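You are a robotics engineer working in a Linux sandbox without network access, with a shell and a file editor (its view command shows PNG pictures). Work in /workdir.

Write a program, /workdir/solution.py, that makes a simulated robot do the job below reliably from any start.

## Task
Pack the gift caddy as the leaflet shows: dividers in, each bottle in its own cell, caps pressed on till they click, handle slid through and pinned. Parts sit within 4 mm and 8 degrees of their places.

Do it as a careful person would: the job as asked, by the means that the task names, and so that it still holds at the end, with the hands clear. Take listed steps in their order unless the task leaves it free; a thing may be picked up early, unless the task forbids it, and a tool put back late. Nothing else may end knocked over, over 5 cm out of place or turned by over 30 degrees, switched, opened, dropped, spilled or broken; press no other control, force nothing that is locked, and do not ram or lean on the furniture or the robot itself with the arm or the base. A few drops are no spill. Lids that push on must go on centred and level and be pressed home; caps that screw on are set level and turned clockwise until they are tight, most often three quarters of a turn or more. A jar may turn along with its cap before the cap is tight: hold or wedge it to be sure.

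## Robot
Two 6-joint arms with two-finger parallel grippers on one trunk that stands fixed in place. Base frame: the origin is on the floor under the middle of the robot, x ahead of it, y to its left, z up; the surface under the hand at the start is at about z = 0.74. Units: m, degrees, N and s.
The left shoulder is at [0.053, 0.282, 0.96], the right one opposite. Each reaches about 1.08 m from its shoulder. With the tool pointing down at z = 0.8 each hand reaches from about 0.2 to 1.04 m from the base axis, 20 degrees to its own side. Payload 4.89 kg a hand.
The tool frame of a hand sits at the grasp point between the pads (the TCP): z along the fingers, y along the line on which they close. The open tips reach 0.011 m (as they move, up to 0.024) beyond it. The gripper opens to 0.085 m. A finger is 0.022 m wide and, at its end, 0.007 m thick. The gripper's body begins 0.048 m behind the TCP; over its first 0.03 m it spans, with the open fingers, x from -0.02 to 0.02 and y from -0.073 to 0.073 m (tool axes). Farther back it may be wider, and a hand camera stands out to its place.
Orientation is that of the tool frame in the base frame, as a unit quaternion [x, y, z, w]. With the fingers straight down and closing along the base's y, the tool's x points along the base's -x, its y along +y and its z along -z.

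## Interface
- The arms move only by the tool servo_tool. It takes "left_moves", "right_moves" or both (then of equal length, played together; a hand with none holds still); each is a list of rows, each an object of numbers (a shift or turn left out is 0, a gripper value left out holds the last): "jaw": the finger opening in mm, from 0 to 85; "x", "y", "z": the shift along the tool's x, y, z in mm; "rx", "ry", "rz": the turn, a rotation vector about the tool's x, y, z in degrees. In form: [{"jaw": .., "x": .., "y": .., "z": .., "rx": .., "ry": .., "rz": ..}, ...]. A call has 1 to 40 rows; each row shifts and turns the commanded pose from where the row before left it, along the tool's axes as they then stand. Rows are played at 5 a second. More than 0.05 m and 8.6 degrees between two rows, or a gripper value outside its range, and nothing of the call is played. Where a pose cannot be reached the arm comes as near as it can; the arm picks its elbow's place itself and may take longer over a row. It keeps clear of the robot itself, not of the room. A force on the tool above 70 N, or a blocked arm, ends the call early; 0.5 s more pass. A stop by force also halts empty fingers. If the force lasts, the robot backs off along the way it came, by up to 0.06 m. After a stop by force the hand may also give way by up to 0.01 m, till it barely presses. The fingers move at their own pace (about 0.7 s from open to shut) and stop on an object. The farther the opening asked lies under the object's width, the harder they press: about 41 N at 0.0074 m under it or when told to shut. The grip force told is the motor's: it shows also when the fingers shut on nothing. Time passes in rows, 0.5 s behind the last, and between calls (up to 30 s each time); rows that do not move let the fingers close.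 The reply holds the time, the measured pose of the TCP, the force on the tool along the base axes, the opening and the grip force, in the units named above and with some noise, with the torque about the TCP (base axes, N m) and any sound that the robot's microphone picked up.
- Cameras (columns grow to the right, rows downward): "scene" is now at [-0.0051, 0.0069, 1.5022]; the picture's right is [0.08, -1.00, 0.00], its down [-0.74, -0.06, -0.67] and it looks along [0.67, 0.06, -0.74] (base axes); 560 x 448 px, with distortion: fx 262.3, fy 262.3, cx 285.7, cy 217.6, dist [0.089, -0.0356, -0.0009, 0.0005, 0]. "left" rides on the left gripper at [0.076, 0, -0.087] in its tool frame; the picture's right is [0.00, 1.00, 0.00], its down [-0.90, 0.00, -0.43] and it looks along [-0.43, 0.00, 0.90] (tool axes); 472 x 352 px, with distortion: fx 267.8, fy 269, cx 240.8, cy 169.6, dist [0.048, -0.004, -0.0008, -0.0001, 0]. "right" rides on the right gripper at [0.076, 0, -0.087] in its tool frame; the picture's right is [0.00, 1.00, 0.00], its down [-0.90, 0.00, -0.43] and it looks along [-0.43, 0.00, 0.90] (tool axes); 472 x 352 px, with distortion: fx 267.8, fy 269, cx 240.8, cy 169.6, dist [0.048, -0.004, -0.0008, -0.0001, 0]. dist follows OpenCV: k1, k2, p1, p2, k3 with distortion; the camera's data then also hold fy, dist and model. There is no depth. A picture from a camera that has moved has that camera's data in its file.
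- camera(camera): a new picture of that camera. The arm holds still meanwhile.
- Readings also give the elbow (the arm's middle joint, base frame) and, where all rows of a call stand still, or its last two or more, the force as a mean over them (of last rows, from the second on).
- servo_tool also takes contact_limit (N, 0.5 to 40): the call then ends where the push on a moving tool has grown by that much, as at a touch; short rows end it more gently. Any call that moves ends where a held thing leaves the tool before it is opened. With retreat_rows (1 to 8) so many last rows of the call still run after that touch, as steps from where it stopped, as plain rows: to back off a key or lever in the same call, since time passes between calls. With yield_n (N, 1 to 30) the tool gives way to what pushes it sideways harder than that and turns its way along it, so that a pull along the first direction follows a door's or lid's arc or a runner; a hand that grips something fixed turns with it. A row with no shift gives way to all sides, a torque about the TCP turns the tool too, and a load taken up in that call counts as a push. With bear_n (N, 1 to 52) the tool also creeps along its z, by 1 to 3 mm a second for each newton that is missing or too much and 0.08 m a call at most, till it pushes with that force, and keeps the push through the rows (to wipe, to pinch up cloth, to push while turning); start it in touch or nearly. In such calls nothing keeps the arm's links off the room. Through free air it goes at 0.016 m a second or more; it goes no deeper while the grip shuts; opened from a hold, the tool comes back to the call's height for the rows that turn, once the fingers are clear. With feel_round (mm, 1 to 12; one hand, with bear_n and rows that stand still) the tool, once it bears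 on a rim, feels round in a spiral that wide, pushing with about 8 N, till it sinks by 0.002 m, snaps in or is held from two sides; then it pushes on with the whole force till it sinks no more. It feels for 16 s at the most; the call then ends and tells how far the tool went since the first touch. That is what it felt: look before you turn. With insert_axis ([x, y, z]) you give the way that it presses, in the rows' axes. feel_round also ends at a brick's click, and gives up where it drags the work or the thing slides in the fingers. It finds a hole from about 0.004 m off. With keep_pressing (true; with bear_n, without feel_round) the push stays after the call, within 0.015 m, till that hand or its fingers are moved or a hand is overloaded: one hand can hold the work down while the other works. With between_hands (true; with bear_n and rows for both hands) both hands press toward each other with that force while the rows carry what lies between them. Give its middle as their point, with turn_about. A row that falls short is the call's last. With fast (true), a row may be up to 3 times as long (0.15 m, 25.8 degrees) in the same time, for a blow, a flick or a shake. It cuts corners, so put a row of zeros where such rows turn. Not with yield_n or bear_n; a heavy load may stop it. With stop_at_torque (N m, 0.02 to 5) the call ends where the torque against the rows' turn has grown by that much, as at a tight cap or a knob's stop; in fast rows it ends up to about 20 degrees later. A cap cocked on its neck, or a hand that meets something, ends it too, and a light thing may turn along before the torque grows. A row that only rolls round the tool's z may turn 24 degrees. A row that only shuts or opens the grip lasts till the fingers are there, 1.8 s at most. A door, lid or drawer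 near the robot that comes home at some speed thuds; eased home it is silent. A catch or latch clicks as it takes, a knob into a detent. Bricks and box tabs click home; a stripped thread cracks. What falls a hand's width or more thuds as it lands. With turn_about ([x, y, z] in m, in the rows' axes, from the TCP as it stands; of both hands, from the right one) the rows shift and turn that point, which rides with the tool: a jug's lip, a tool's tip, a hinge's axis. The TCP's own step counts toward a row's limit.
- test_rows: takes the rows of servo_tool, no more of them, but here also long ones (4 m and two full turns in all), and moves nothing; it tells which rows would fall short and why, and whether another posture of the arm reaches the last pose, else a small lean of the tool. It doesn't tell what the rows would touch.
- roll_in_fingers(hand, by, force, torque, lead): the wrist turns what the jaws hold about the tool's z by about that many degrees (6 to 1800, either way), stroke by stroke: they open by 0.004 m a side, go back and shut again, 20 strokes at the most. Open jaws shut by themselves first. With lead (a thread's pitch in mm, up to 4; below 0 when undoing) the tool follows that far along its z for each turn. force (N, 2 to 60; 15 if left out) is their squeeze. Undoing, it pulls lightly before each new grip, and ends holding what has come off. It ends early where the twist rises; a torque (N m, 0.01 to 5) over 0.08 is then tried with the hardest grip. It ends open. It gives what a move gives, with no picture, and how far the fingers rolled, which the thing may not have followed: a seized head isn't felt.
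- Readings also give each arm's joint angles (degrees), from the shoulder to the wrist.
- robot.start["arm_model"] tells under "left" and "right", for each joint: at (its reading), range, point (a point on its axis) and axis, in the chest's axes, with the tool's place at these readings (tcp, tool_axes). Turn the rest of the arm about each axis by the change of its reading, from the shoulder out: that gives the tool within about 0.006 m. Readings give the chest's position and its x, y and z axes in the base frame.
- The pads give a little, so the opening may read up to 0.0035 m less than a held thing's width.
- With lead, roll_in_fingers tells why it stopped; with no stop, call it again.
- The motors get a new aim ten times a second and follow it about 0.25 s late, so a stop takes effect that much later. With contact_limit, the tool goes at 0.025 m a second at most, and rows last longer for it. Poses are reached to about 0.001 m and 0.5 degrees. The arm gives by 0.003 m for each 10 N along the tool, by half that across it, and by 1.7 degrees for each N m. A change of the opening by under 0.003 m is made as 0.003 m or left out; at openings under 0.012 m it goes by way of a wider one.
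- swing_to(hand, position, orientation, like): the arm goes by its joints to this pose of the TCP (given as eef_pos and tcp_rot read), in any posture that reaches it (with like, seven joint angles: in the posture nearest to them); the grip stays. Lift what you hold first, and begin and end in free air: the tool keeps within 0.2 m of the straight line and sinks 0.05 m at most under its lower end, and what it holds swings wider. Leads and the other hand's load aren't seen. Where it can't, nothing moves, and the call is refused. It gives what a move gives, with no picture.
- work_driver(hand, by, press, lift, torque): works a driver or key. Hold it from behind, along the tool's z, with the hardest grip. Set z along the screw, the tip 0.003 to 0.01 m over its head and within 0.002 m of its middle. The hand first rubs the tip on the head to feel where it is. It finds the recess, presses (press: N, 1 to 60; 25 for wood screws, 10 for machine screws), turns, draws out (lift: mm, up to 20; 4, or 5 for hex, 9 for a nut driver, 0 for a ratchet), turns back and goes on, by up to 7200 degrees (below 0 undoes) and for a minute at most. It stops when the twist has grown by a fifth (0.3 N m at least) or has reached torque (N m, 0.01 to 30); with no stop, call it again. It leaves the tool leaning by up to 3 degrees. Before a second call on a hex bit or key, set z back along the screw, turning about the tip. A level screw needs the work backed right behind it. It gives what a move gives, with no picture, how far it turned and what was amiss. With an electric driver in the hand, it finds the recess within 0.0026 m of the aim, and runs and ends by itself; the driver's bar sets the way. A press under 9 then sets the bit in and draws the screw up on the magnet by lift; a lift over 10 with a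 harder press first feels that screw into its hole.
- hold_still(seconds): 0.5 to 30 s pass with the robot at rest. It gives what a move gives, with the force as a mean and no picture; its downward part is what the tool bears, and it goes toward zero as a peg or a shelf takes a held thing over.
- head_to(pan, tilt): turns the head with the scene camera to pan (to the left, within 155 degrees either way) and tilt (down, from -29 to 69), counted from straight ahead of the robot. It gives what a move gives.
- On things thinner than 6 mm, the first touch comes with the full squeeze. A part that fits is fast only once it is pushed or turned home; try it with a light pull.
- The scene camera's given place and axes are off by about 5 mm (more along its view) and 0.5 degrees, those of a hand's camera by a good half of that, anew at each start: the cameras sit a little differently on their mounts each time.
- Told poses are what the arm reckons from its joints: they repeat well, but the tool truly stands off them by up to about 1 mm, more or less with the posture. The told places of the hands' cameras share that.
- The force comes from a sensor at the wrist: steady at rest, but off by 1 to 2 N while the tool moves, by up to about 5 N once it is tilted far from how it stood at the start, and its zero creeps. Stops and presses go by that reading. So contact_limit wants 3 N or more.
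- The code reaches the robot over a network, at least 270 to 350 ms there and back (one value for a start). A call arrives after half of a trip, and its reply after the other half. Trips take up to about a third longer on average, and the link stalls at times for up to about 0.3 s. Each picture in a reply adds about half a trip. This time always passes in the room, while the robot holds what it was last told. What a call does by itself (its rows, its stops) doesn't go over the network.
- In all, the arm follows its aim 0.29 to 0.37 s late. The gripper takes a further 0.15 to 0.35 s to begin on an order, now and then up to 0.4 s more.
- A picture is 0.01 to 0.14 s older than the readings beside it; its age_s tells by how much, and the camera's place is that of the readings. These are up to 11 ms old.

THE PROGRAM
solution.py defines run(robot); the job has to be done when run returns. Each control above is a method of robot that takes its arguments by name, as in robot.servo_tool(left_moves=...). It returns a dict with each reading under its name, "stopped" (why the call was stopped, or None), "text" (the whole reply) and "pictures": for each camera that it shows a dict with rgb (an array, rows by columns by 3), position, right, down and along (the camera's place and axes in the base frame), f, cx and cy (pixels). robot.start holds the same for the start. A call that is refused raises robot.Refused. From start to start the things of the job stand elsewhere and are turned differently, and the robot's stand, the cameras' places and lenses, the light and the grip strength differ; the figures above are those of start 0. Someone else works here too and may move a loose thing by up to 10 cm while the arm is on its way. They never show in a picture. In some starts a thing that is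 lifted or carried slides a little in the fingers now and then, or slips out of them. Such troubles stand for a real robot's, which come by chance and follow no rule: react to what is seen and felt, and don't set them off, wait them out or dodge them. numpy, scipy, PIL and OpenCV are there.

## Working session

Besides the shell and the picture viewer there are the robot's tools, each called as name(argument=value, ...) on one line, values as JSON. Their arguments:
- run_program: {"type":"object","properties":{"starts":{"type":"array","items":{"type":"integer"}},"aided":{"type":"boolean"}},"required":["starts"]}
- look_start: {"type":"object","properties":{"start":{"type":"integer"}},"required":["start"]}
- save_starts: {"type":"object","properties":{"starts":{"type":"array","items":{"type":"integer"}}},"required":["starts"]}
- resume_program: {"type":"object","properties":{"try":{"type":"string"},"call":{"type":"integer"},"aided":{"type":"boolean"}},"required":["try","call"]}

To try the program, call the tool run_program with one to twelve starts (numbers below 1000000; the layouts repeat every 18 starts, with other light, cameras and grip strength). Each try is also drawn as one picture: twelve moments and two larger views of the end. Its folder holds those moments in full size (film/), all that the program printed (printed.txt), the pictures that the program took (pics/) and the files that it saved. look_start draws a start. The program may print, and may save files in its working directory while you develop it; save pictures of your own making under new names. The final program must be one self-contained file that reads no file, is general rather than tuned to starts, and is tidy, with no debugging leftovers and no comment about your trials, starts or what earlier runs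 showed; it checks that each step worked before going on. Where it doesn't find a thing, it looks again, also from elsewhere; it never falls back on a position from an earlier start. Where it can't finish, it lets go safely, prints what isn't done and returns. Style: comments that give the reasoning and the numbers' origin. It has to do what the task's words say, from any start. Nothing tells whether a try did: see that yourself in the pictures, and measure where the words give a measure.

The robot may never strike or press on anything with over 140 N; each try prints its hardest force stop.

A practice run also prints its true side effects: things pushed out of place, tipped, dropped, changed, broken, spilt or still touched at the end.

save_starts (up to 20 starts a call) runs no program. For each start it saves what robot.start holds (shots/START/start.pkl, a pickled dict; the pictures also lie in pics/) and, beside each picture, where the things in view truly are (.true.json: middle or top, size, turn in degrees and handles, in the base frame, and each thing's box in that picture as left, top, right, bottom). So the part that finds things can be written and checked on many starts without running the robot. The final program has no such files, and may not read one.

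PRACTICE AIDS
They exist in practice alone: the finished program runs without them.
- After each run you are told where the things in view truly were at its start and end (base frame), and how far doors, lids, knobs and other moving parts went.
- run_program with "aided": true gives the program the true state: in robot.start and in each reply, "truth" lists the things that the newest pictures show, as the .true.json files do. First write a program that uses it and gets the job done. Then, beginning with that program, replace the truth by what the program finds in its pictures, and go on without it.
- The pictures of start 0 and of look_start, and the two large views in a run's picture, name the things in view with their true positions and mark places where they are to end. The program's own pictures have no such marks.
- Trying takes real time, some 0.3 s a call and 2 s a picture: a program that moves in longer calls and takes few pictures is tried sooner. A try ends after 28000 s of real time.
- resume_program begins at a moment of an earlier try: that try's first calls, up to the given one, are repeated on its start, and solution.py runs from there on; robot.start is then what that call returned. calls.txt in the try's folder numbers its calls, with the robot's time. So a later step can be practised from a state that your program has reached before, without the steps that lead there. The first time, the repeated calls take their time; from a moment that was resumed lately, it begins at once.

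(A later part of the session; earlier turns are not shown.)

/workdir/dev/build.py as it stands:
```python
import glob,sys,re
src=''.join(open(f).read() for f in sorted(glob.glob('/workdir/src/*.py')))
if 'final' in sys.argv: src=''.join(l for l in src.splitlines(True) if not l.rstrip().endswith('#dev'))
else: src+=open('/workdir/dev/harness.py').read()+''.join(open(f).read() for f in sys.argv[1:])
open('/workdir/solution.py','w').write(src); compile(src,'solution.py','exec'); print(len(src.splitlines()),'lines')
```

```bash
cd /workdir && cat src/60_scene.py
```

```text
# ---------------------------------------------------------------------------
# What is known about the table
# ---------------------------------------------------------------------------

class Scene:
    """The parts in the leaflet's order, where they are, and what else is in the way."""

    def __init__(self):
        self.caddy = Part("caddy", CADDY_KIND)
        self.rack = Part("rack", RACK_KIND)
        self.dividers = [Part("long divider", LONG_KIND, self.caddy, shift(z=FLOOR))] + [
            Part("short divider", SHORT_KIND, self.caddy, shift(x, 0, FLOOR) @ turn(z=90)) for x in (-23, 23)]
        self.bottles = [Part(name + " bottle", BOTTLE_KIND, self.caddy, shift(*cell, FLOOR))
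                        for name, cell in CELLS.items()]
        self.caps = [Part("cap", CAP_KIND, bottle, shift(z=BOTTLE_HEIGHT - 17.0)) for bottle in self.bottles]
        self.handle = Part("handle", HANDLE_KIND, self.caddy, shift(-1, 0, HOLE))
        self.pin = Part("pin", PIN_KIND, self.handle, shift(PIN_HOLE, 0, 12) @ turn(y=90))
        self.parts = [self.caddy, self.rack] + self.dividers + self.bottles + self.caps + [self.handle, self.pin]
        self.backdrop = np.zeros((0, 3))
        self.top = None

    def bodies(self, *ignored):
        """The (shape, pose) of each known part, but for these and what they carry."""
        return [part.body for part in self.parts
                if part.pose is not None and not any(map(part.rides_on, ignored))]

    def missing(self):
        return [part for part in self.parts if part.pose is None]

    def askew(self, part):
        """Whether this is a fallen divider."""
        return part in self.dividers and part.holder is None

    def obstacles(self, *ignored):
        return Obstacles(np.concatenate(
            [self.backdrop] + [place(pose, shape.skin) for shape, pose in self.bodies(*ignored)]))

    @contextlib.contextmanager
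    def supposing(self, poses):
        """For planning: let these parts stand at other poses (None: gone) for a while."""
        before = [(part.holder, part.local) for part in poses]
        for part, pose in poses.items():
            part.put(None, pose)
        try:
            yield
        finally:
            for part, (holder, local) in zip(poses, before):
                part.holder, part.local = holder, local

    def room_map(self, *ignored):
        """For each cell of the table, how far it is to the nearest thing or edge."""
        free = self.top.copy()
        for shape, pose in self.bodies(*ignored):
            free[Survey.footprint(shape, pose)] = False
        return ndimage.distance_transform_edt(np.pad(free, 1))[1:-1, 1:-1] * Survey.CELL

    def free_places(self, part, rest, trouble, movable=()):
        """Poses for a part to lie as `rest`, best first: little `trouble` (in mm), much room.

        Places from which `movable` parts must first be cleared come later.
        """
        room, cleared = self.room_map(part), self.room_map(part, *movable)
        plan = np.unique(np.round(place(rest, part.kind.shape.skin)[:, :2] / 10.0), axis=0) * 10.0
        spots = np.array(box(range(460, 881, 15), range(-330, 481, 15), (0,)))[:, :2]
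        found = []
        for yaw in range(-180, 180, 15) if part.kind.has_heading(rest) else [0]:
            cells = Survey.cells(spots[:, None] + plan @ turn(z=yaw)[:2, :2].T)
            cells = tuple(np.moveaxis(np.clip(cells, 0, np.array(Survey.SIZE) - 1), -1, 0))
            crowding = 45.0 - np.minimum(room[cells], 45.0)
            costs = 8.0 * crowding.max(1) + 30.0 * crowding.mean(1)
            found += [(cost + trouble(x, y, yaw), x, y, yaw)
                      for (x, y), cost, margin in zip(spots, costs, cleared[cells].min(1)) if margin > 18.0]
        for _, x, y, yaw in sorted(found):
            yield on_table(x, y, yaw) @ rest

    def fit(self, part, views, slack, frame=None, pose=None):
        """Lay a part onto its edges, beginning at `pose` or where it is believed to be."""
        with self.supposing({part: part.pose if pose is None else pose}):
            others = [other.body for other in self.parts if other is not part and other.pose is not None]
            fit = Fit(*part.body, views, slack, others, frame)  #dev
            show(part, fit)  #dev
            return fit  #dev
            return Fit(*part.body, views, slack, others, frame)

    def fit_on_table(self, part, views, slack, pose=None):
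        """Fit a part that can only have slid and turned on what it stands on."""
        pose = part.pose if pose is None else pose
        # The same slack at the ends of a long part means less of a turn.
        yaw = min(np.degrees(slack / np.abs(part.kind.shape.bounds[:, :2]).max()), 12.0) * part.kind.has_heading(pose)
        return self.fit(part, views, (slack, slack, 0, 0, 0, yaw), shift(*pose[:3, 3]), pose)

    def fit_in_seat(self, part, views):
        """Fit a part in its place, where it may stand proud.

        Given much slack, a single picture lets it drift along the line of sight,
        so the farther fit has to be plainly better.
        """
        seat, reach = part.base.pose @ part.seat, (part.kind.enough / 2.0 + 2.0) * part.kind.inward
        near = self.fit(part, views, (2, 2, 2, 0, 0, 0), pose=seat)
        far = self.fit(part, views, np.r_[2.0 + np.abs(reach), 0, 0, 0], pose=seat @ shift(*-reach))
        if part is self.handle:
            # Short of the far gable it hangs askew in the near one, whose hole allows 7 degrees.
            hanging = [self.fit(part, views, (12, 1, 1, 0, 7, 5), seat @ shift(x=-GABLE_IN), seat @ shift(x=-short))
                       for short in range(35, 160, 20)]
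            far = max([far] + hanging, key=lambda fit: fit.share + 0.1 * (fit is far))
        return far if far.share > near.share + 0.2 / len(views) ** 2 else near

    def spot(self, survey, part, count=1, rest=None):
        """Up to `count` places where such a part lies, carved out and then checked by its edges."""
        shape, found = part.kind.shape, []
        rest = part.kind.rest if rest is None else rest
        turns, small = part.kind.has_heading(rest), part.kind in (CAP_KIND, HANDLE_KIND, PIN_KIND)
        candidates = survey.candidates(shape, rest, range(0, 360, 6) if turns else [0], self.bodies(), small)
        # Carving does not tell a thing's ends apart, the short pin's heading only roughly,
        # and not whether a cap stands or lies.
        yaws = (0, 20, -20, 180, 160, 200) if part.kind is PIN_KIND else (0, 180)[:1 + turns]
        guesses = [turn(z=yaw) @ rest for yaw in yaws]
        if part.kind is CAP_KIND:
            guesses += [turn(z=yaw) @ CAP_KIND.lying for yaw in range(0, 180, 20)]
        for number, (score, pose) in enumerate(candidates[:count + 24]):
            if len(found) >= count and number >= count + 3:
                break
            views = survey.best_views(pose @ rest, self.bodies())
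            fit = max((self.fit_on_table(part, views, 9.0, pose @ guess) for guess in guesses),
                      key=lambda fit: fit.share)
            note("  spot", part.name, round(score, 2), round(fit.share, 2), fit.count, fit.pose[:2, 3])  #dev
            # Clutter finds up to 0.65 of the edges and carves poorly; the part itself finds 0.7 and more.
            worth = fit.share + score / 4.0
            if worth > 0.8 and all(apart((shape, other), (shape, fit.pose)) > 0.0 for _, other in found):
                found.append((worth, fit.pose))
        return [pose for _, pose in sorted(found, key=lambda find: -find[0])[:count]]

    def identify(self, survey):
        """Forget the parts that are no longer where they were, and search for all that are missing."""
        for part in self.parts:
            if part.holder is self.rack:
                if part.pose is None or not stands_dark(*part.body, survey.views, self.bodies(self.rack)):
                    part.put(None, None)
            elif part.holder is None and part.pose is not None:
                fit = self.fit_on_table(part, survey.best_views(part.pose, self.bodies(part)), 4.0)
                part.pose = fit.pose if fit.share > 0.6 else None
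        if self.caddy.pose is None:
            for pose in self.spot(survey, self.caddy):
                front = label_in_front(pose, survey.views, self.bodies())
                if front is not None:
                    self.caddy.pose = pose if front else pose @ turn(z=180.0)
        self.read_rack(survey)
        # A part that got lost on its way in may have dropped into its place.
        for part in self.missing():
            if part.tried and part.base.pose is not None:
                seat = part.base.pose @ part.seat
                fit = self.fit_in_seat(part, nearest_views(survey.views, seat, 8))
                # In the caddy's shade the long divider has a green value of 25, the bare wood one of 75.
                if (stands_dark(LONG_DIVIDER, seat, survey.views, self.bodies(), 50.0) if part.kind is LONG_KIND
                        else fit.share > 0.62):
                    part.put(part.base, fit.pose)
        self.find_bottles(survey, BOTTLE_KIND.rest)
        for parts in ([self.handle], self.caps, [self.pin]):
            self.find(survey, parts)
        self.find_bottles(survey, BOTTLE_KIND.lying)

    def find(self, survey, parts):
        """Search for those of these like parts that are lost."""
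        lost = [part for part in parts if part.local is None]
        if lost:
            for part, pose in zip(lost, self.spot(survey, lost[0], len(lost))):
                part.pose = pose

    def read_rack(self, survey):
        """Search for the lost dividers: fallen, if the rack is known from before, and then in its slots."""
        # If only one short divider is there, it is the one whose turn has not yet come.
        lost = [divider for divider in self.dividers[:1] + self.dividers[:0:-1] if divider.local is None]
        if self.rack.pose is not None:
            for divider in lost:
                divider.pose = self.spot_fallen(survey, divider)
        self.find(survey, [self.rack])
        if self.rack.pose is not None:
            for divider, slot in itertools.product(lost, SLOTS):
                free = divider.local is None and all(other.local is not slot for other in self.dividers)
                if free and stands_dark(divider.kind.shape, self.rack.pose @ slot, survey.views,
                                        self.bodies(self.rack)):
                    divider.holder, divider.local = self.rack, slot

    def spot_fallen(self, survey, divider):
        """Where a divider lies, leans or stands outside the rack's slots, or None."""
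        for middle in survey.plates(np.ptp(divider.kind.shape.corners[:, 0]), self.bodies()):
            views = survey.best_views(middle, self.bodies(), 8)
            # Its outline is the same with the slots up or down.
            fit = max((self.fit(divider, views, (3, 3, 3, 6, 3, 3), middle,
                                middle @ turn(x=flip) @ shift(z=-DIVIDER_HEIGHT / 2)) for flip in (0, 180)),
                      key=lambda fit: fit.share)
            slotted = any(np.less(gap(self.rack.pose @ slot @ twin, fit.pose), (4.0, 6.0)).all()
                          for slot in SLOTS for twin in HALF_TURNS)
            if fit.share > 0.65 and not slotted:
                return fit.pose
        return None

    def find_bottles(self, survey, rest):
        lost = [bottle for bottle in self.bottles if bottle.local is None]
        if lost:
            poses = self.spot(survey, lost[0], len(lost), rest)
            wanted = [self.bottles.index(bottle) for bottle in lost]
            votes = np.array([label_votes(pose, survey.views, self.bodies() + [
                (BOTTLE, other) for other in poses if other is not pose]) for pose in poses]).reshape(-1, 6)
            note(votes.round(2).tolist())  #dev
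            # A label's own colour gets 0.3 and more, any other 0.05 at most.
            for row, column in zip(*linear_sum_assignment(-votes[:, wanted])):
                if votes[row, wanted[column]] > 0.15:
                    lost[column].pose = poses[row]


class Obstacles:
    """Points on the things that a hand, its load and its arm must keep clear of."""

    FAR = 40.0          # larger gaps are not told apart
    ARM_RADIUS = 60.0
    GUARD = 130.0       # the robot itself stops an arm's middle line about this far from the other's
    TRUNK = 260.0       # and a wrist about this far from the trunk's axis

    def __init__(self, points):
        self.points, self.spines = points, []

    def add_arm(self, arm, pose, joints, loaded=True):
        """Count the other arm in, standing so."""
        links, hand = arm.kinematics.spine(joints)
        ball = self.ARM_RADIUS * unit(np.array(box(*[(-1, 0, 1)] * 3), float))
        skins = [place(pose, hand_shape(arm.jaw).skin[::3]), (links[:, None] + ball).reshape(-1, 3)]
        if arm.load and loaded:
            skins.append(place(pose @ arm.hold, arm.load.kind.shape.skin))
        self.points = np.concatenate([self.points] + skins)
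        self.spines.append((links, hand))
        return self

    def gap(self, shape, pose):
        corners = place(pose, shape.bounds)
        near = self.within(corners, self.FAR)
        local = place(inverse(pose), near)
        close = (local > shape.bounds[0] - self.FAR) & (local < shape.bounds[-1] + self.FAR)
        return shape.distance(local[close.all(1)]).min(initial=self.FAR)

    def within(self, points, reach):
        return self.points[((self.points > points.min(0) - reach) & (self.points < points.max(0) + reach)).all(1)]

    def arm_gap(self, kinematics, joints):
        links, hand = kinematics.spine(joints)
        reach = self.ARM_RADIUS + self.FAR
        gaps = [cdist(links, self.within(links, reach)).min(initial=reach) - self.ARM_RADIUS,
                links[:, 2].min() - TABLE - self.ARM_RADIUS, np.hypot(*links[-8:, :2].T).min() - self.TRUNK]
        for other_links, other_hand in self.spines:
            gaps += [cdist(np.r_[links, hand], other_links).min() - self.GUARD,
                     cdist(links, other_hand).min() - self.GUARD]
        return min(gaps)
```

View /workdir/runs/040_start133/film.png

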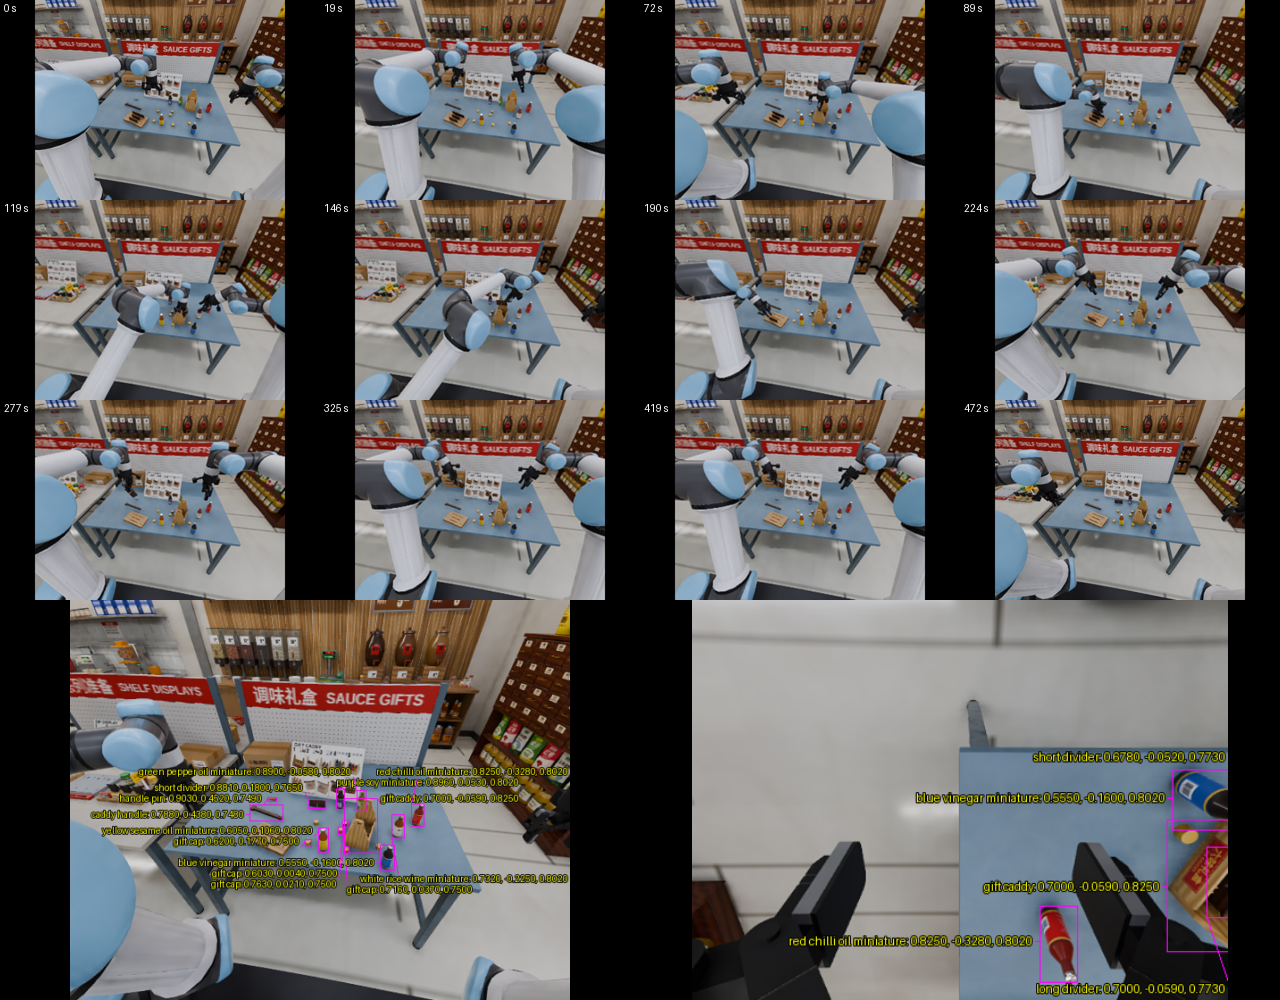

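```bash
cd /workdir && wc -l runs/040_start133/calls.txt runs/040_start137/calls.txt; tail -n +60 runs/040_start133/calls.txt | cut -c1-110 | head -120; ls runs/040_start133/pics/*.png | wc -l
```

```text
 241 runs/040_start133/calls.txt
 241 runs/040_start137/calls.txt
 482 total
60 138.1 s servo_tool
61 140.2 s servo_tool
62 145.9 s servo_tool
63 151.1 s servo_tool
64 151.4 s camera
65 151.9 s camera
66 155.0 s servo_tool
67 157.2 s servo_tool
68 157.5 s camera
69 158.0 s camera
70 167.3 s servo_tool
71 169.7 s servo_tool
72 171.2 s servo_tool
73 172.9 s servo_tool
74 173.2 s camera
75 173.7 s camera
76 180.4 s servo_tool
77 187.9 s servo_tool
78 188.2 s camera
79 189.9 s servo_tool
80 192.4 s servo_tool
81 194.1 s servo_tool
82 196.2 s servo_tool
83 197.9 s servo_tool
84 200.6 s servo_tool
85 203.3 s servo_tool
86 203.6 s camera
87 204.1 s camera
88 206.9 s servo_tool
89 207.3 s camera
90 207.7 s camera
91 209.8 s servo_tool
92 210.1 s camera
93 210.6 s camera
94 212.7 s servo_tool
95 213.0 s camera
96 213.5 s camera
97 216.8 s servo_tool
98 217.2 s camera
99 217.6 s camera
100 220.5 s servo_tool
101 220.9 s camera
102 221.4 s camera
103 223.6 s servo_tool
104 223.9 s camera
105 224.4 s camera
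106 227.4 s servo_tool
107 235.6 s servo_tool
108 236.0 s camera
109 237.8 s servo_tool
110 240.3 s servo_tool
111 242.0 s servo_tool
112 244.2 s servo_tool
113 248.7 s servo_tool
114 251.9 s servo_tool
115 252.3 s camera
116 252.7 s camera
117 255.7 s servo_tool
118 257.9 s servo_tool
119 258.1 s camera
120 258.6 s camera
121 261.3 s servo_tool
122 263.2 s servo_tool
123 266.9 s servo_tool
124 270.4 s servo_tool
125 273.0 s servo_tool
126 273.3 s camera
127 273.8 s camera
128 276.6 s servo_tool
129 277.0 s camera
130 277.4 s camera
131 279.6 s servo_tool
132 279.9 s camera
133 280.3 s camera
134 282.4 s servo_tool
135 282.8 s camera
136 283.2 s camera
137 286.4 s servo_tool
138 286.7 s camera
139 287.2 s camera
140 290.1 s servo_tool
141 290.4 s camera
142 290.9 s camera
143 293.0 s servo_tool
144 293.3 s camera
145 293.8 s camera
146 296.9 s servo_tool
147 304.4 s servo_tool
148 307.6 s servo_tool
149 307.9 s camera
150 308.4 s camera
151 311.9 s servo_tool
152 316.1 s servo_tool
153 318.6 s servo_tool
154 319.0 s camera
155 319.4 s camera
156 322.3 s servo_tool
157 322.6 s camera
158 323.1 s camera
159 325.2 s servo_tool
160 325.5 s camera
161 326.0 s camera
162 328.1 s servo_tool
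163 328.4 s camera
164 328.9 s camera
165 332.2 s servo_tool
166 332.4 s camera
167 332.9 s camera
168 335.8 s servo_tool
169 336.1 s camera
170 336.6 s camera
171 338.6 s servo_tool
172 338.9 s camera
173 339.4 s camera
174 342.3 s servo_tool
175 350.3 s servo_tool
176 353.5 s servo_tool
177 354.0 s camera
178 354.5 s camera
179 358.1 s servo_tool
119
```

save_starts(starts=[133,137])

```text
shots/133: start.pkl, pics/000_scene.true.json, pics/000_right.true.json, pics/000_left.true.json
shots/137: start.pkl, pics/000_scene.true.json, pics/000_right.true.json, pics/000_left.true.json
```

```bash
cd /workdir && cat src/55_parts.py; cat src/50_hands.py
```

```text
# ---------------------------------------------------------------------------
# The parts, how they are held and where the leaflet puts them
# ---------------------------------------------------------------------------

class Grip:
    """A way to hold a part that is `width` across, with `point` lying `bite` behind the fingertips."""

    def __init__(self, point, width, bite, yaw=0.0, lean=0.0, roll=0.0):
        self.width = width
        self.pose = shift(*point) @ turn(x=roll) @ pointing_down(yaw, lean) @ shift(z=bite - reach_of_tips(width))


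@dataclasses.dataclass(eq=False)
class Kind:
    shape: Shape
    twins: list            # turns that leave it looking the same
    rest: np.ndarray       # how it is set down on the table
    grips: list = ()       # those with which it can be packed, the best first
    spare: list = ()       # those for moving it about
    lying: np.ndarray = None  # how it lies when it has fallen on its side
    raising: list = ()     # the grips with which it can then be stood up
    way: list = ()         # its poses, seen from the seat, from above the gables to just short of touching
    entry: list = ()       # and on from there, to where it is let go
    beyond: float = 2.5    # how much farther the hand aims, to be sure of the end
    enough: float = 4.0    # if it sticks this near to the seat, it is in
    play: float = 8.0      # how much wider the jaws open to let go
    push: float = 8.0      # N at which a push on the way in is given up
    watched: bool = False  # its own hand's camera sees it end-on, so the other must help
    crown: tuple = None    # where a fingertip may press it home
    shows: float = 0.6     # the least share of its edges that a picture of it shows

    @property
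    def inward(self):
        """The direction in which it goes home, in its own frame."""
        return unit((self.entry[-1] - self.entry[-2])[:3, 3])

    def has_heading(self, pose):
        """Whether a turn on the table would show: on a round thing that stands, it does not."""
        return self.twins is not ALL_ROUND or bool(abs(pose[2, 2]) < 0.9)


def heights(*levels):
    return [shift(z=level) for level in levels]


def corner_first(x, z, tilt):
    """A short divider whose foremost lower corner lies so far from its place."""
    return shift(44.0 + x, 0.0, z) @ turn(y=tilt) @ shift(x=-44.0)


def bite_for(depth, lean):
    """The bite with which the leaning pads, with their round corners, reach `depth` below the point."""
    angle = math.radians(abs(lean))
    return 3.5 + (depth - 3.5 - 7.5 * math.sin(angle)) / math.cos(angle)


def end_grips(end):
    """Grips near the end of a fallen divider: by its edges if it lies flat, else by its faces."""
    return ([Grip((end - 14, 0, 25), DIVIDER_HEIGHT, bite_for(1.7, lean), yaw, lean, roll)
             for lean in (0, 20, -20) for yaw in (180, 0) for roll in (90, -90)]
            + [Grip((end - 7, 0, 41 if lean < 90 else 9), 4, 8, yaw, lean if yaw == 0 else -lean)
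               for lean in range(0, 181, 20) for yaw in (0, 180)]
            + [Grip((end - 7, 0, 25), 4, 8, yaw, lean) for yaw, lean in ((0, 90), (180, -90))])


HALF_TURNS = [np.eye(4), turn(z=180.0)]
ALL_ROUND = [turn(z=yaw) for yaw in range(0, 360, 15)]
LEANS = (0, 8, -8, 16, -16, 25, -25, 35, -35)
ACROSS = (90, -90, 115, -115)

# The caddy is carried by the top of a gable.
CADDY_KIND = Kind(CADDY, [np.eye(4)], np.eye(4), play=16.0, spare=[
    Grip((end * 73.0, 0, GABLE_TOP), 10, 24, yaw, lean)
    for lean in (0, 15, -15, 30) for end in (-1, 1) for yaw in (-90, 90)])
RACK_KIND = Kind(RACK, HALF_TURNS, np.eye(4))

# The hand is wider than the room between the gables.  These grips come from a search
# for the most clearance in the shapes above: the long divider is held near one end, so
# that the camera passes over the gable, and the short ones with the hand leaning out
# over the wall, where the gables are narrow.  Held firmly, they cannot be taken right
# down, and slide the last 10 mm in their grooves.
# The long divider has only 1 mm to spare between the gables; turned by 20 degrees, it has 4.
LONG_KIND = Kind(LONG_DIVIDER, HALF_TURNS, np.eye(4), [Grip((43, 0, 40), 4, 11, 180, 14)], end_grips(67),
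                 way=[shift(z=z) @ turn(z=20) for z in (172, 85, 58)] + heights(54),
                 entry=heights(42, 15, 10), beyond=0.0, enough=20.0, play=6.0, watched=True,
                 crown=(43, 0, DIVIDER_HEIGHT), shows=0.45)
# A short one has half a millimetre between the walls: one corner goes in first and finds its wall.
SHORT_KIND = Kind(SHORT_DIVIDER, HALF_TURNS, np.eye(4), [Grip((-23, 0, 40), 4, 9, 180, 43)], end_grips(44),
                  way=[corner_first(-3, z, 10) for z in (172, 80, 57)],
                  entry=[corner_first(*step) for step in (
                      (-3, 45, 10), (0.8, 44, 10), (1, 42, 3), (0.6, 38, 0), (0.6, 15, 0), (0.6, 10, 0))],
                  beyond=0.0, enough=20.0, play=6.0, watched=True, crown=(-23, 0, DIVIDER_HEIGHT))
# A bottle or a cap that has fallen on its side is stood up with the hand leaning 45 degrees
# toward its top.  From straight above it can only be moved as it lies.
NECK_GRIPS = [Grip((0, 0, 114), 18, 11, 0, lean) for lean in LEANS]
BOTTLE_KIND = Kind(BOTTLE, ALL_ROUND, np.eye(4), NECK_GRIPS,
                   NECK_GRIPS + [Grip((0, 0, z), width, 11, 0, lean)
                                 for z, width in ((48, 40), (25, 40), (110, 18)) for lean in ACROSS],
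                   shift(-48, 0, 20) @ turn(y=90), [Grip((0, 0, 58), 40, 12, 0, lean) for lean in (45, -45)],
                   way=heights(180, 110, 105, 57), entry=heights(41, 5, 0), enough=12.0, shows=0.5)
# A cap is stood up with the camera facing its top, to see that this is not its hollow.  One that
# has fallen on its head is first laid on its side, with the hand leaning toward its foot; one
# that has rolled against something is taken by its ends.
# To go on, it is first held 25 mm to the far side, where it does not hide the bottle's mouth.
# It comes to rest 3 mm short of its click; caught on the mouth, it would be 15 mm short.
CAP_GRIPS = [Grip((0, 0, 14), 25, bite_for(11.5, lean), 0, lean) for lean in LEANS]
CAP_KIND = Kind(CAP, ALL_ROUND, np.eye(4), CAP_GRIPS,
                CAP_GRIPS + [Grip((0, 0, 10), 25, 7, 0, lean) for lean in ACROSS]
                + [Grip((0, 0, 7), 25, 6, 0, lean) for lean in (135, -135)]
                + [Grip((0, 0, 10), CAP_HEIGHT, 7, roll=roll) for roll in (90, -90)],
                shift(-10, 0, 12.5) @ turn(y=90), [Grip((0, 0, 13), 25, 6, 0, 45)],
                way=[shift(25, 0, 64)] + heights(62, 24), entry=heights(12, 5, 0), enough=8.0, play=6.0,
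                crown=(0, 0, CAP_HEIGHT))
# Leaning back a little, the camera sees along the handle to the caddy.  In both gables and
# the hand at once the handle may bind; with 8 mm of its tip in the far one, it can be let go
# and pushed on.  The full caddy (13 N) would tip at 7 N.
HANDLE_KIND = Kind(HANDLE, [np.eye(4), turn(x=180.0)], shift(z=8),
                   [Grip((-91, 0, 0), 32, 3, 0, lean) for lean in (-15, -25, -5)],
                   [Grip((x, 0, 0), 16, 3.5, yaw, lean)
                    for lean in (0, 20, -20) for x in (-10, -50, 30) for yaw in (0, 180)],
                   way=[shift(-200, 0, 35), shift(x=-195), shift(x=-183)],
                   entry=[shift(x=x) for x in (-167, -5, 0)],
                   enough=24.0, push=5.0, watched=True, crown=(-100, 0, 0))
# Leaning 45 degrees, the hand takes the pin lying and sets it upright.  With the pads on the
# whole length of its head it cannot swing; held farther back, it can go in from over the gable.
# Close beside something, it can still be taken by its ends.  Its brass flanks mirror the table.
PIN_KIND = Kind(PIN, [turn(x=roll) for roll in range(0, 360, 15)], shift(z=9),
                [Grip((x, 0, 0), 18, 1, 180, 45) for x in (-13, -19)],
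                [Grip((-19, 0, 0), 18, bite_for(6.0, lean), yaw, lean)
                 for lean in (0, 20, -20, 45, -45) for yaw in (0, 180)]
                + [Grip((0, 0, 0), 52, 5, yaw) for yaw in (-90, 90)],
                way=[shift(x=x) for x in (-50, -35, -27)], entry=[shift(x=x) for x in (-11, -5, 0)],
                watched=True, crown=(-26, 0, 0), shows=0.5)


@dataclasses.dataclass(eq=False)
class Part:
    name: str
    kind: Kind
    base: "Part" = None       # the part that takes it
    seat: np.ndarray = None   # its place in that part's frame
    holder: object = None     # the hand or the part that carries it now; None is the table
    local: np.ndarray = None  # its pose in the holder's frame; None while it is not found
    tried: bool = False       # it has been taken up to be packed
    done: bool = False

    @property
    def pose(self):
        if self.holder is None or self.local is None:
            return self.local
        return None if self.holder.pose is None else self.holder.pose @ self.local

    @pose.setter
    def pose(self, pose):
        self.local = pose if self.holder is None or pose is None else inverse(self.holder.pose) @ pose

    def put(self, holder, pose):
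        self.holder = holder
        self.pose = pose

    def rides_on(self, other):
        return self is other or isinstance(self.holder, Part) and self.holder.rides_on(other)

    @property
    def body(self):
        return self.kind.shape, self.pose

    @property
    def short_by(self):
        """How far it has still to go to its seat."""
        return (inverse(self.pose) @ self.base.pose @ self.seat)[:3, 3] @ self.kind.inward

    def way_in(self, seat):
        """Its poses on the way in and through the entry."""
        way = [seat @ offset for offset in self.kind.way + self.kind.entry]
        if self.kind is BOTTLE_KIND:
            # The end cells leave 2 mm to the gables, so their bottles come in 7 mm from them.
            way[:2] = [shift(x=-0.15 * seat[0, 3]) @ pose for pose in way[:2]]
        return [self.base.pose @ pose for pose in way]


# The bottles' cells as the leaflet shows them, back row first, and the hue of each label
# as label_votes measures it.
CELLS = {"blue": (-46.0, 23.2), "green": (0.0, 23.2), "white": (46.0, 23.2),
         "purple": (-46.0, -23.2), "red": (0.0, -23.2), "yellow": (46.0, -23.2)}
HUES = {"blue": -132.0, "green": 168.0, "purple": -70.0, "red": 32.0, "yellow": 86.0}


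def surface_colours(pose, points, normals, views, others, grazing=0.3):
    """The colours at these points of a thing, wherever a view faces them more than grazing."""
    points, normals = place(pose, points), normals @ pose[:3, :3].T
    colours = [np.zeros((0, 3))]
    for view in views:
        facing = points[(unit(view.eye - points) * normals).sum(1) > grazing]
        facing = facing[view.sees(facing, others)]
        if len(facing):
            colours.append(sample(view.colour, view.project(facing)))
    return np.concatenate(colours)


def label_votes(pose, views, others):
    """For each of CELLS, the share of a bottle's label that speaks for this colour."""
    points = np.array(lathe(*[(20, z) for z in range(18, 66, 6)], sides=36))
    red, green, blue = np.log(surface_colours(pose, points, unit(points * (1, 1, 0)), views, others) + 10.0).T
    # A glaring picture makes a colour paler, but leaves its hue.  Tinted white stays under 0.2.
    chroma = (red - green) / math.sqrt(2.0) + 1j * (red + green - 2.0 * blue) / math.sqrt(6.0)
    hues, count = np.angle(chroma[np.abs(chroma) > 0.2], deg=True), len(chroma) + 20.0
    # Up to half of any label is a white panel.
    white = (len(chroma) - len(hues)) / count - 0.55
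    return [np.sum(np.abs(wrap(hues - HUES[name])) < 22.0) / count if name in HUES else white for name in CELLS]


def stands_dark(shape, pose, views, others, green=90.0):
    """Whether a divider, darker than `green`, stands here; by its edges alone, an empty slot would pass.

    In the open its wood has a green value of 50, the rack and the table one of 130 and more.
    """
    end = shape.corners[:, 0].max() - 4.0
    points = np.array(box(np.linspace(-end, end, 24), (-2, 2), range(28, 43, 3)))
    colours = surface_colours(pose, points, unit(points * (0, 1, 0)), views, others, 0.12)
    # An empty slot darkens up to 0.6 of the points, a short divider 0.75 of the long one's.
    return np.sum(colours[:, 1] < green) > 0.85 * len(colours)


def wrong_way_round(pose, view):
    """Whether a close picture shows a cap's hollow at the top of this pose, or none at its foot."""
    for end, side in ((0.0, -1), (CAP_HEIGHT, 1)):
        inner, rim = (surface_colours(pose, np.array(lathe((radius, end))), np.tile((0, 0, side), (48, 1)), [view], ())
                      for radius in (7.0, 10.8))
        if min(len(inner), len(rim)) > 30:
            note("   cap end", side, np.median(inner[:, 1]), np.median(rim[:, 1]))  #dev
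            # The top is as bright in its middle as at its rim; the hollow has 0.6 of that at most.
            return (np.median(inner[:, 1]) < 0.8 * np.median(rim[:, 1])) == (side > 0)
    return False


def label_in_front(pose, views, others):
    """Whether the caddy's red label is on the -y side of this pose (None: not seen)."""
    votes = []
    for side in (-1.0, 1.0):
        points = np.array(box(range(-42, 43, 4), (side * 50.5,), range(15, 47, 4)))
        colours = surface_colours(pose, points, np.tile((0, side, 0), (len(points), 1)), views, others)
        if len(colours) > 40:
            # Green over red is about 0.45 on the label and 0.72 on the wood.
            votes.append((np.median(colours[:, 1] / (colours[:, 0] + 1.0)) - 0.6) * side)
    return sum(votes) > 0.0 if abs(sum(votes)) > 0.06 else None


# ---------------------------------------------------------------------------
# The hands
# ---------------------------------------------------------------------------

class Arm:
    """One arm with its hand and camera."""

    STRIDE = 60.0  # mm a row through free air

    def __init__(self, robot, name):
        self.robot, self.name = robot, name
        self.side = 1.0 if name == "left" else -1.0
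        self.kinematics = Kinematics(robot.start, name)
        self.load = None  # the part in the fingers
        self.grip = None  # how it was taken
        self.clicked = False
        self.told_mount = self.mount = self.gains = None
        self.read(robot.start)
        self.start_pose = self.pose

    def read(self, reply):
        self.pose = shift(*np.multiply(reply[self.name + "_eef_pos"], 1000.0))
        self.pose[:3, :3] = Rotation.from_quat(reply[self.name + "_tcp_rot"]).as_matrix()
        self.joints = np.array(reply[self.name + "_joint angles"])[self.kinematics.used]
        self.width = reply[self.name + "_grip_width"] * 1000.0
        self.force = np.array(reply[self.name + "_wrist_force"])
        self.clicked |= any(sound in str(reply.get("heard")) for sound in ("snap", "click"))

    @property
    def hold(self):
        """The load's pose in the tool frame."""
        return self.load.local

    def check_load(self):
        if self.load and self.width < 0.5 * self.grip.width:
            part, self.load = self.load, None
            part.put(None, None)
            raise Failed(f"the {part.name} slipped out of the fingers")

    def play(self, poses, jaw=None, **options):
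        """Run through these poses; tells why the call was stopped, or None.

        The rows count from the measured pose, so errors do not add up.
        """
        rows = rows_through(self.pose, poses)
        if jaw is not None:
            rows[0]["jaw"] = float(np.clip(jaw, 0.0, 85.0))
        for first in range(0, len(rows), 40):
            reply = self.robot.servo_tool(**{self.name + "_moves": rows[first:first + 40]}, **options)
            self.read(reply)
            note("   stop", self.name, reply["stopped"][:75], self.force) if reply["stopped"] else 0  #dev
            self.check_load()
            if reply["stopped"]:
                return reply["stopped"]
            if "out of reach" in reply["text"] and gap(self.pose, poses[:first + 40][-1])[0] > 5.0:
                raise Failed(f"the {self.name} arm fell short")
        return None

    def move(self, *goals, jaw=None):
        """Go straight from goal to goal, where nothing should be in the way."""
        legs = [line(a, b, 40.0) for a, b in zip((self.pose,) + goals, goals)]
        self.follow(legs, jaw)

    def follow(self, legs, jaw=None):
        # A row at rest after each leg keeps the arm from cutting the corner.
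        stopped = self.play([pose for leg in legs for pose in leg + leg[-1:]], jaw, fast=True)
        if stopped:
            raise Failed(f"the {self.name} hand was stopped: {stopped}")

    def feel(self, goals, limit, step=5.0):
        """Go slowly through these goals; tells whether the push grew by `limit` on the way."""
        legs = [line(a, b, step) for a, b in zip([self.pose] + goals, goals)]
        return bool(self.play([pose for leg in legs for pose in leg], contact_limit=limit))

    def set_jaw(self, jaw):
        self.play([self.pose], jaw)

    def snap(self):
        return self.robot.camera(camera=self.name)["pictures"][self.name]

    def calibrate(self, shots):
        """Learn the camera's mount and colours from (tool pose, picture) pairs, jaws open."""
        pictures = [picture for _, picture in shots]
        self.told_mount = mean_pose([inverse(pose) @ told_pose(picture) for pose, picture in shots])
        self.mount = find_mount(pictures, self.told_mount)
        self.gains = white_balance([View(picture, told_pose(picture)) for picture in pictures])

    def aimed(self, target, yaw, dip, distance):
        """The tool's pose for the camera to look at `target` from that side, so steeply and from so far."""
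        # The camera looks 25 degrees across its own tool.
        pose = pointing_down(yaw, dip - 65.0)
        return shift(*(target - place(pose @ self.mount, (0.0, 0.0, distance)))) @ pose

    def view(self, picture):
        # The picture tells the tool's attitude with more digits than the readings.
        tool = told_pose(picture) @ inverse(self.told_mount)
        return tool, View(picture, tool @ self.mount, self.gains, [(finger_shape(self.jaw), tool)])

    def look(self):
        self.pose, view = self.view(self.snap())
        return view

    @property
    def jaw(self):
        return min(max(round(self.width), 0), 85)
```

```bash
cd /workdir && cat dev/rl.py dev/resume.py dev/harness.py dev/zoom.py; python3 - <<'E'
import glob,os
for run in ('040_start133',):
    calls=[l.split() for l in open(f'runs/{run}/calls.txt')]
    cams=[c for c in calls if c[-1]=='camera']
    pics=[os.path.basename(f)[:-5] for f in sorted(glob.glob(f'runs/{run}/pics/*t.json')) if not os.path.basename(f).startswith('000_')]
    print(' '.join(f'{c[0]}:{p}' for c,p in zip(cams,pics) if int(c[0])<152))
E
```

```text
"""load a run: views with calibrated mounts"""
import sys,glob,pickle,os
sys.path.insert(0,'/workdir/dev')
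from lib import *
import _all
_all.note=lambda *a:None
_all.show=lambda *a:None
def load_run(name):
    d=f'/workdir/runs/{name}'
    log=pickle.load(open(d+'/log.pkl','rb'))
    states=sorted(glob.glob(d+'/state*.pkl'))
    st=[s for s in (pickle.load(open(f,'rb')) for f in states) if s['arms'][0].get('mount') is not None][0]
    views={}; last=log[0][2]
    for i,(n,kw,r) in enumerate(log):
        if n=='camera':
            h=kw['camera']
            if h=='scene': continue
            a=st['arms'][h=='right']; p=r['pictures'][h]
            tool=told_pose(p)@inverse(a['told_mount'])
            v=View(p,tool@a['mount'],a['gains'],[(finger_shape(min(max(round(last[h+'_grip_width']*1000),0),85)),tool)]); v.tool=tool; v.hand=h
            views[i]=v
        elif 'left_eef_pos' in r: last=r
    return log,views,st
def crop(v,pts,size=420,pad=14,marks=None):
    uv=v.project(pts); h,w=v.rgb.shape[:2]
    x0,y0=np.maximum(uv.min(0)-pad,0).astype(int); x1,y1=np.minimum(uv.max(0)+pad,(w,h)).astype(int)
    s=size/max(x1-x0,y1-y0)
    im=Image.fromarray(v.rgb[y0:y1,x0:x1]).resize((int((x1-x0)*s),int((y1-y0)*s)),Image.BICUBIC); d=ImageDraw.Draw(im)
    if marks is not None:
        for u,q in (v.project(marks)-(x0,y0)+.5)*s: d.rectangle([u-.5,q-.5,u+.5,q+.5],fill=(0,255,0))
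    return im
def overlay(v,shape,pose,size=420,pad=14):
    o=Outline(shape,pose,v,[],5.0,[np.eye(4)])
    return crop(v,place(pose,shape.corners),size,pad,place(pose,o.points))
"""resume.py RUN STEP : build solution.py so that it goes on from that checkpoint"""
import sys,glob,pickle,base64,zlib,subprocess,re
run,step=sys.argv[1],int(sys.argv[2]); d=f'/workdir/runs/{run}'
f=glob.glob(f'{d}/state{step:02d}_call*.pkl')[0]; call=int(re.search(r'call(\d+)',f).group(1))
opts=dict(a.split('=') for a in sys.argv[3:] if '=' in a); sys.argv=[a for a in sys.argv if '=' not in a]; call=int(opts.get('call',call))
log=pickle.load(open((glob.glob(d+'/readings.pkl')+glob.glob(d+'/log.pkl')+['/workdir/runs/010_start0/log.pkl'])[0],'rb')); base=log[0][1].get('base',0)
start={k:v for k,v in log[0][2].items() if k not in('pictures','truth')}
last={k:v for k,v in [r for n,kw,r in log[:call-base+1] if 'left_eef_pos' in r][-1].items() if k not in('pictures','truth')}
blob=base64.b64encode(zlib.compress(pickle.dumps((start,last,pickle.load(open(f,'rb')))))).decode()
open('/workdir/dev/_resume.py','w').write(f'''
import zlib
def _run(robot):
    start,last,state=pickle.loads(zlib.decompress(base64.b64decode("{blob}")))
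    last=robot.robot.hold_still(seconds=0.5) if {len(log)==1 or not glob.glob(d+'/*[sg].pkl')} else last
    robot.start=dict(start,**{{k:v for k,v in last.items()}}); DEV['log'][0]=('start',dict(base={call}),robot.start); DEV['calls']={call}
    packer=Packer(robot); restore(packer,state)
    DEV['step']={step}-1
    for i in [{opts.get('lost','')}]: packer.scene.parts[i].put(None,None); packer.scene.parts[i].tried=True
    for step in packer.steps()[{step}:]:
        checkpoint(packer); packer.persist(step)
''')
subprocess.run(['python3','/workdir/dev/build.py','/workdir/dev/_resume.py']+sys.argv[3:]); print('resume',run,'call',call)


# ======================= development harness =======================
import pickle, time, os, re, io, base64, traceback
from PIL import Image, ImageDraw
np.set_printoptions(suppress=True, linewidth=200, precision=1)
DEV = dict(calls=0, t=0.0, fits=0, truth=None, log=[])
def six(T): return np.r_[T[:3, 3], rotvec(T)]
def note(*a):
    if 'file' not in DEV: DEV['file'] = open('log.txt', 'w')
    print(f"[{DEV['calls']} {DEV['t']:.0f}s]", *a, flush=True, file=DEV['file'])
def checkpoint(packer):
    number = DEV['step'] = DEV.get('step', -1) + 1
    note('=== step', number)
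    robots = [packer.robot] + [a.robot for a in packer.arms]
    packer.robot = packer.arms[0].robot = packer.arms[1].robot = None
    try: pickle.dump(dump(packer), open(f"state{number:02d}_call{DEV['calls']}.pkl", 'wb'))
    finally: packer.robot, packer.arms[0].robot, packer.arms[1].robot = robots
def dump(packer):
    S = packer.scene
    return dict(arms=[{k: v for k, v in vars(a).items() if k in ('told_mount', 'mount', 'gains')} for a in packer.arms],
                parts=[dict(local=p.local, seat=p.seat, done=p.done, tried=p.tried, holder=p.holder and S.parts.index(p.holder)) for p in S.parts], backdrop=S.backdrop, top=S.top)
def restore(packer, d):
    S = packer.scene
    for a, v in zip(packer.arms, d['arms']): vars(a).update(v)
    for p, v in zip(S.parts, d['parts']): vars(p).update(v); p.holder = None if v['holder'] is None else S.parts[v['holder']]
    S.backdrop, S.top = d['backdrop'], d['top']
def sounds(text): return [l for l in text.split('\n') if not re.match(r'(t:|stopped in|(left|right)[_ ](eef|tcp|wrist|grip|joint|elbow|mean)|chest|head|truth|(left|right) joints)', l)]
def draw_fit(f, k=0, size=(330, 270), pad=18):
    o = f.outlines[k]; hits = f.hits[sum(len(q.points) for q in f.outlines[:k]):][:len(o.points)] if f.count else np.zeros(len(o.points), bool)
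    uv = o.view.project(place(f.pose, o.points)); h, w = o.view.rgb.shape[:2]
    x0, y0 = np.maximum(uv.min(0) - pad, 0).astype(int); x1, y1 = np.minimum(uv.max(0) + pad, (w, h)).astype(int)
    s = min(size[0] / (x1 - x0), size[1] / (y1 - y0))
    im = Image.fromarray(o.view.rgb[y0:y1, x0:x1]).resize((int((x1 - x0) * s), int((y1 - y0) * s)), Image.BICUBIC); d = ImageDraw.Draw(im)
    for (u, v), k in zip((uv - (x0, y0) + .5) * s, hits): d.rectangle([u - .5, v - .5, u + .5, v + .5], fill=(0, 255, 0) if k else (255, 0, 0))
    d.text((2, 2), f"#{DEV['fits']} {f.share:.2f}", fill=(255, 255, 0))
    return im
def show(part, fit):
    DEV['fits'] += 1
    note(f"    fit{DEV['fits']} {part.name} {fit.share:.2f}/{fit.count} moved", six(inverse(part.pose) @ fit.pose), 'spread', fit.spread)
    try:
        os.makedirs('fits', exist_ok=True); ims = [draw_fit(fit, k) for k in range(len(fit.outlines))]
        W = Image.new('RGB', (sum(i.width for i in ims), max(i.height for i in ims)))
        for k, i in enumerate(ims): W.paste(i, (sum(j.width for j in ims[:k]), 0))
        W.save(f"fits/{DEV['fits']:03d}.png")
    except Exception as e: pass
class Spy:
    def __init__(self, robot): self.robot, self.start, self.Refused = robot, robot.start, robot.Refused; DEV['log'].append(('start', {}, robot.start))
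    def __getattr__(self, name):
        def call(**kw):
            DEV['calls'] += 1
            r = getattr(self.robot, name)(**kw); DEV['t'] = r.get('t', DEV['t']); DEV['truth'] = r.get('truth', DEV['truth'])
            DEV['log'].append((name, kw, r))
            s = sounds(r.get('text', '')) if name != 'camera' else []
            if s: note('   said', s)
            return r
        return call
_run = run
def run(robot):
    try: _run(Spy(robot))
    except Exception as e: note(traceback.format_exc()); print('EXC', repr(e)[:200], 'call', DEV['calls'])
    finally:
        if not DEV.get('replay'):
            pickle.dump(DEV['log'], open('log.pkl', 'wb'))
            pickle.dump([(n, kw, {k: v for k, v in r.items() if k != 'pictures'}) for n, kw, r in DEV['log']], open('readings.pkl', 'wb'))
def dev_look(packer):
    for c in ('left','right','scene'): packer.robot.camera(camera=c)
"""zoom.py RUN x,y,z half cols name.. : crops round a base-frame point (mm) from runs/RUN/pics"""
import sys,json,numpy as np
from PIL import Image,ImageDraw
run=sys.argv[1]; P=np.array(list(map(float,sys.argv[2].split(','))))/1000; half=float(sys.argv[3])/1000; cols=int(sys.argv[4]); ims=[]
for n in sys.argv[5:]:
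    j=json.load(open(f'/workdir/runs/{run}/pics/{n}.json')); d=P-j['position']; z=d@j['along']
    u=j['cx']+j['f']*(d@j['right'])/z; v=j['cy']+j['f']*(d@j['down'])/z; h=j['f']*half/z
    if not(0<u<472 and 0<v<352): continue
    im=Image.open(f'/workdir/runs/{run}/pics/{n}.png').convert('RGB').crop((int(u-h),int(v-h),int(u+h),int(v+h))).resize((300,300),Image.BICUBIC)
    ImageDraw.Draw(im).text((2,2),n,fill=(255,255,0)); ims.append(im)
W=Image.new('RGB',(303*min(cols,len(ims)),303*-(-len(ims)//cols)))
for k,i in enumerate(ims): W.paste(i,(303*(k%cols),303*(k//cols)))
W.save('/workdir/pics/a.png')
2:002_left 3:003_right 5:006_left 6:007_right 8:009_left 9:010_right 11:013_left 12:014_right 14:016_left 15:017_right 17:020_left 18:021_right 20:023_left 21:024_right 24:029_right 30:037_right 34:042_right 37:046_left 44:056_left 45:057_right 48:061_left 49:062_right 53:067_left 54:068_right 57:072_left 64:081_left 65:082_right 68:086_left 69:087_right 74:093_left 75:094_right 78:098_left 86:108_left 87:109_right 89:111_left 90:112_right 92:114_left 93:115_right 95:118_left 96:119_right 98:121_left 99:122_right 101:124_left 102:125_right 104:127_left 105:129_right 108:132_left 115:141_left 116:142_right 119:145_left 120:146_right 126:153_left 127:154_right 129:156_left 130:157_right 132:160_left 133:161_right 135:163_left 136:164_right 138:166_left 139:167_right 141:169_left 142:170_right 144:173_left 145:174_right 149:178_left 150:179_right
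```

```bash
cd /workdir && python3 dev/zoom.py 040_start133 722,-65,850 110 4 086_left 087_right 145_left 146_right 141_left 142_right 178_left 179_right
```

```text
(no output)
```

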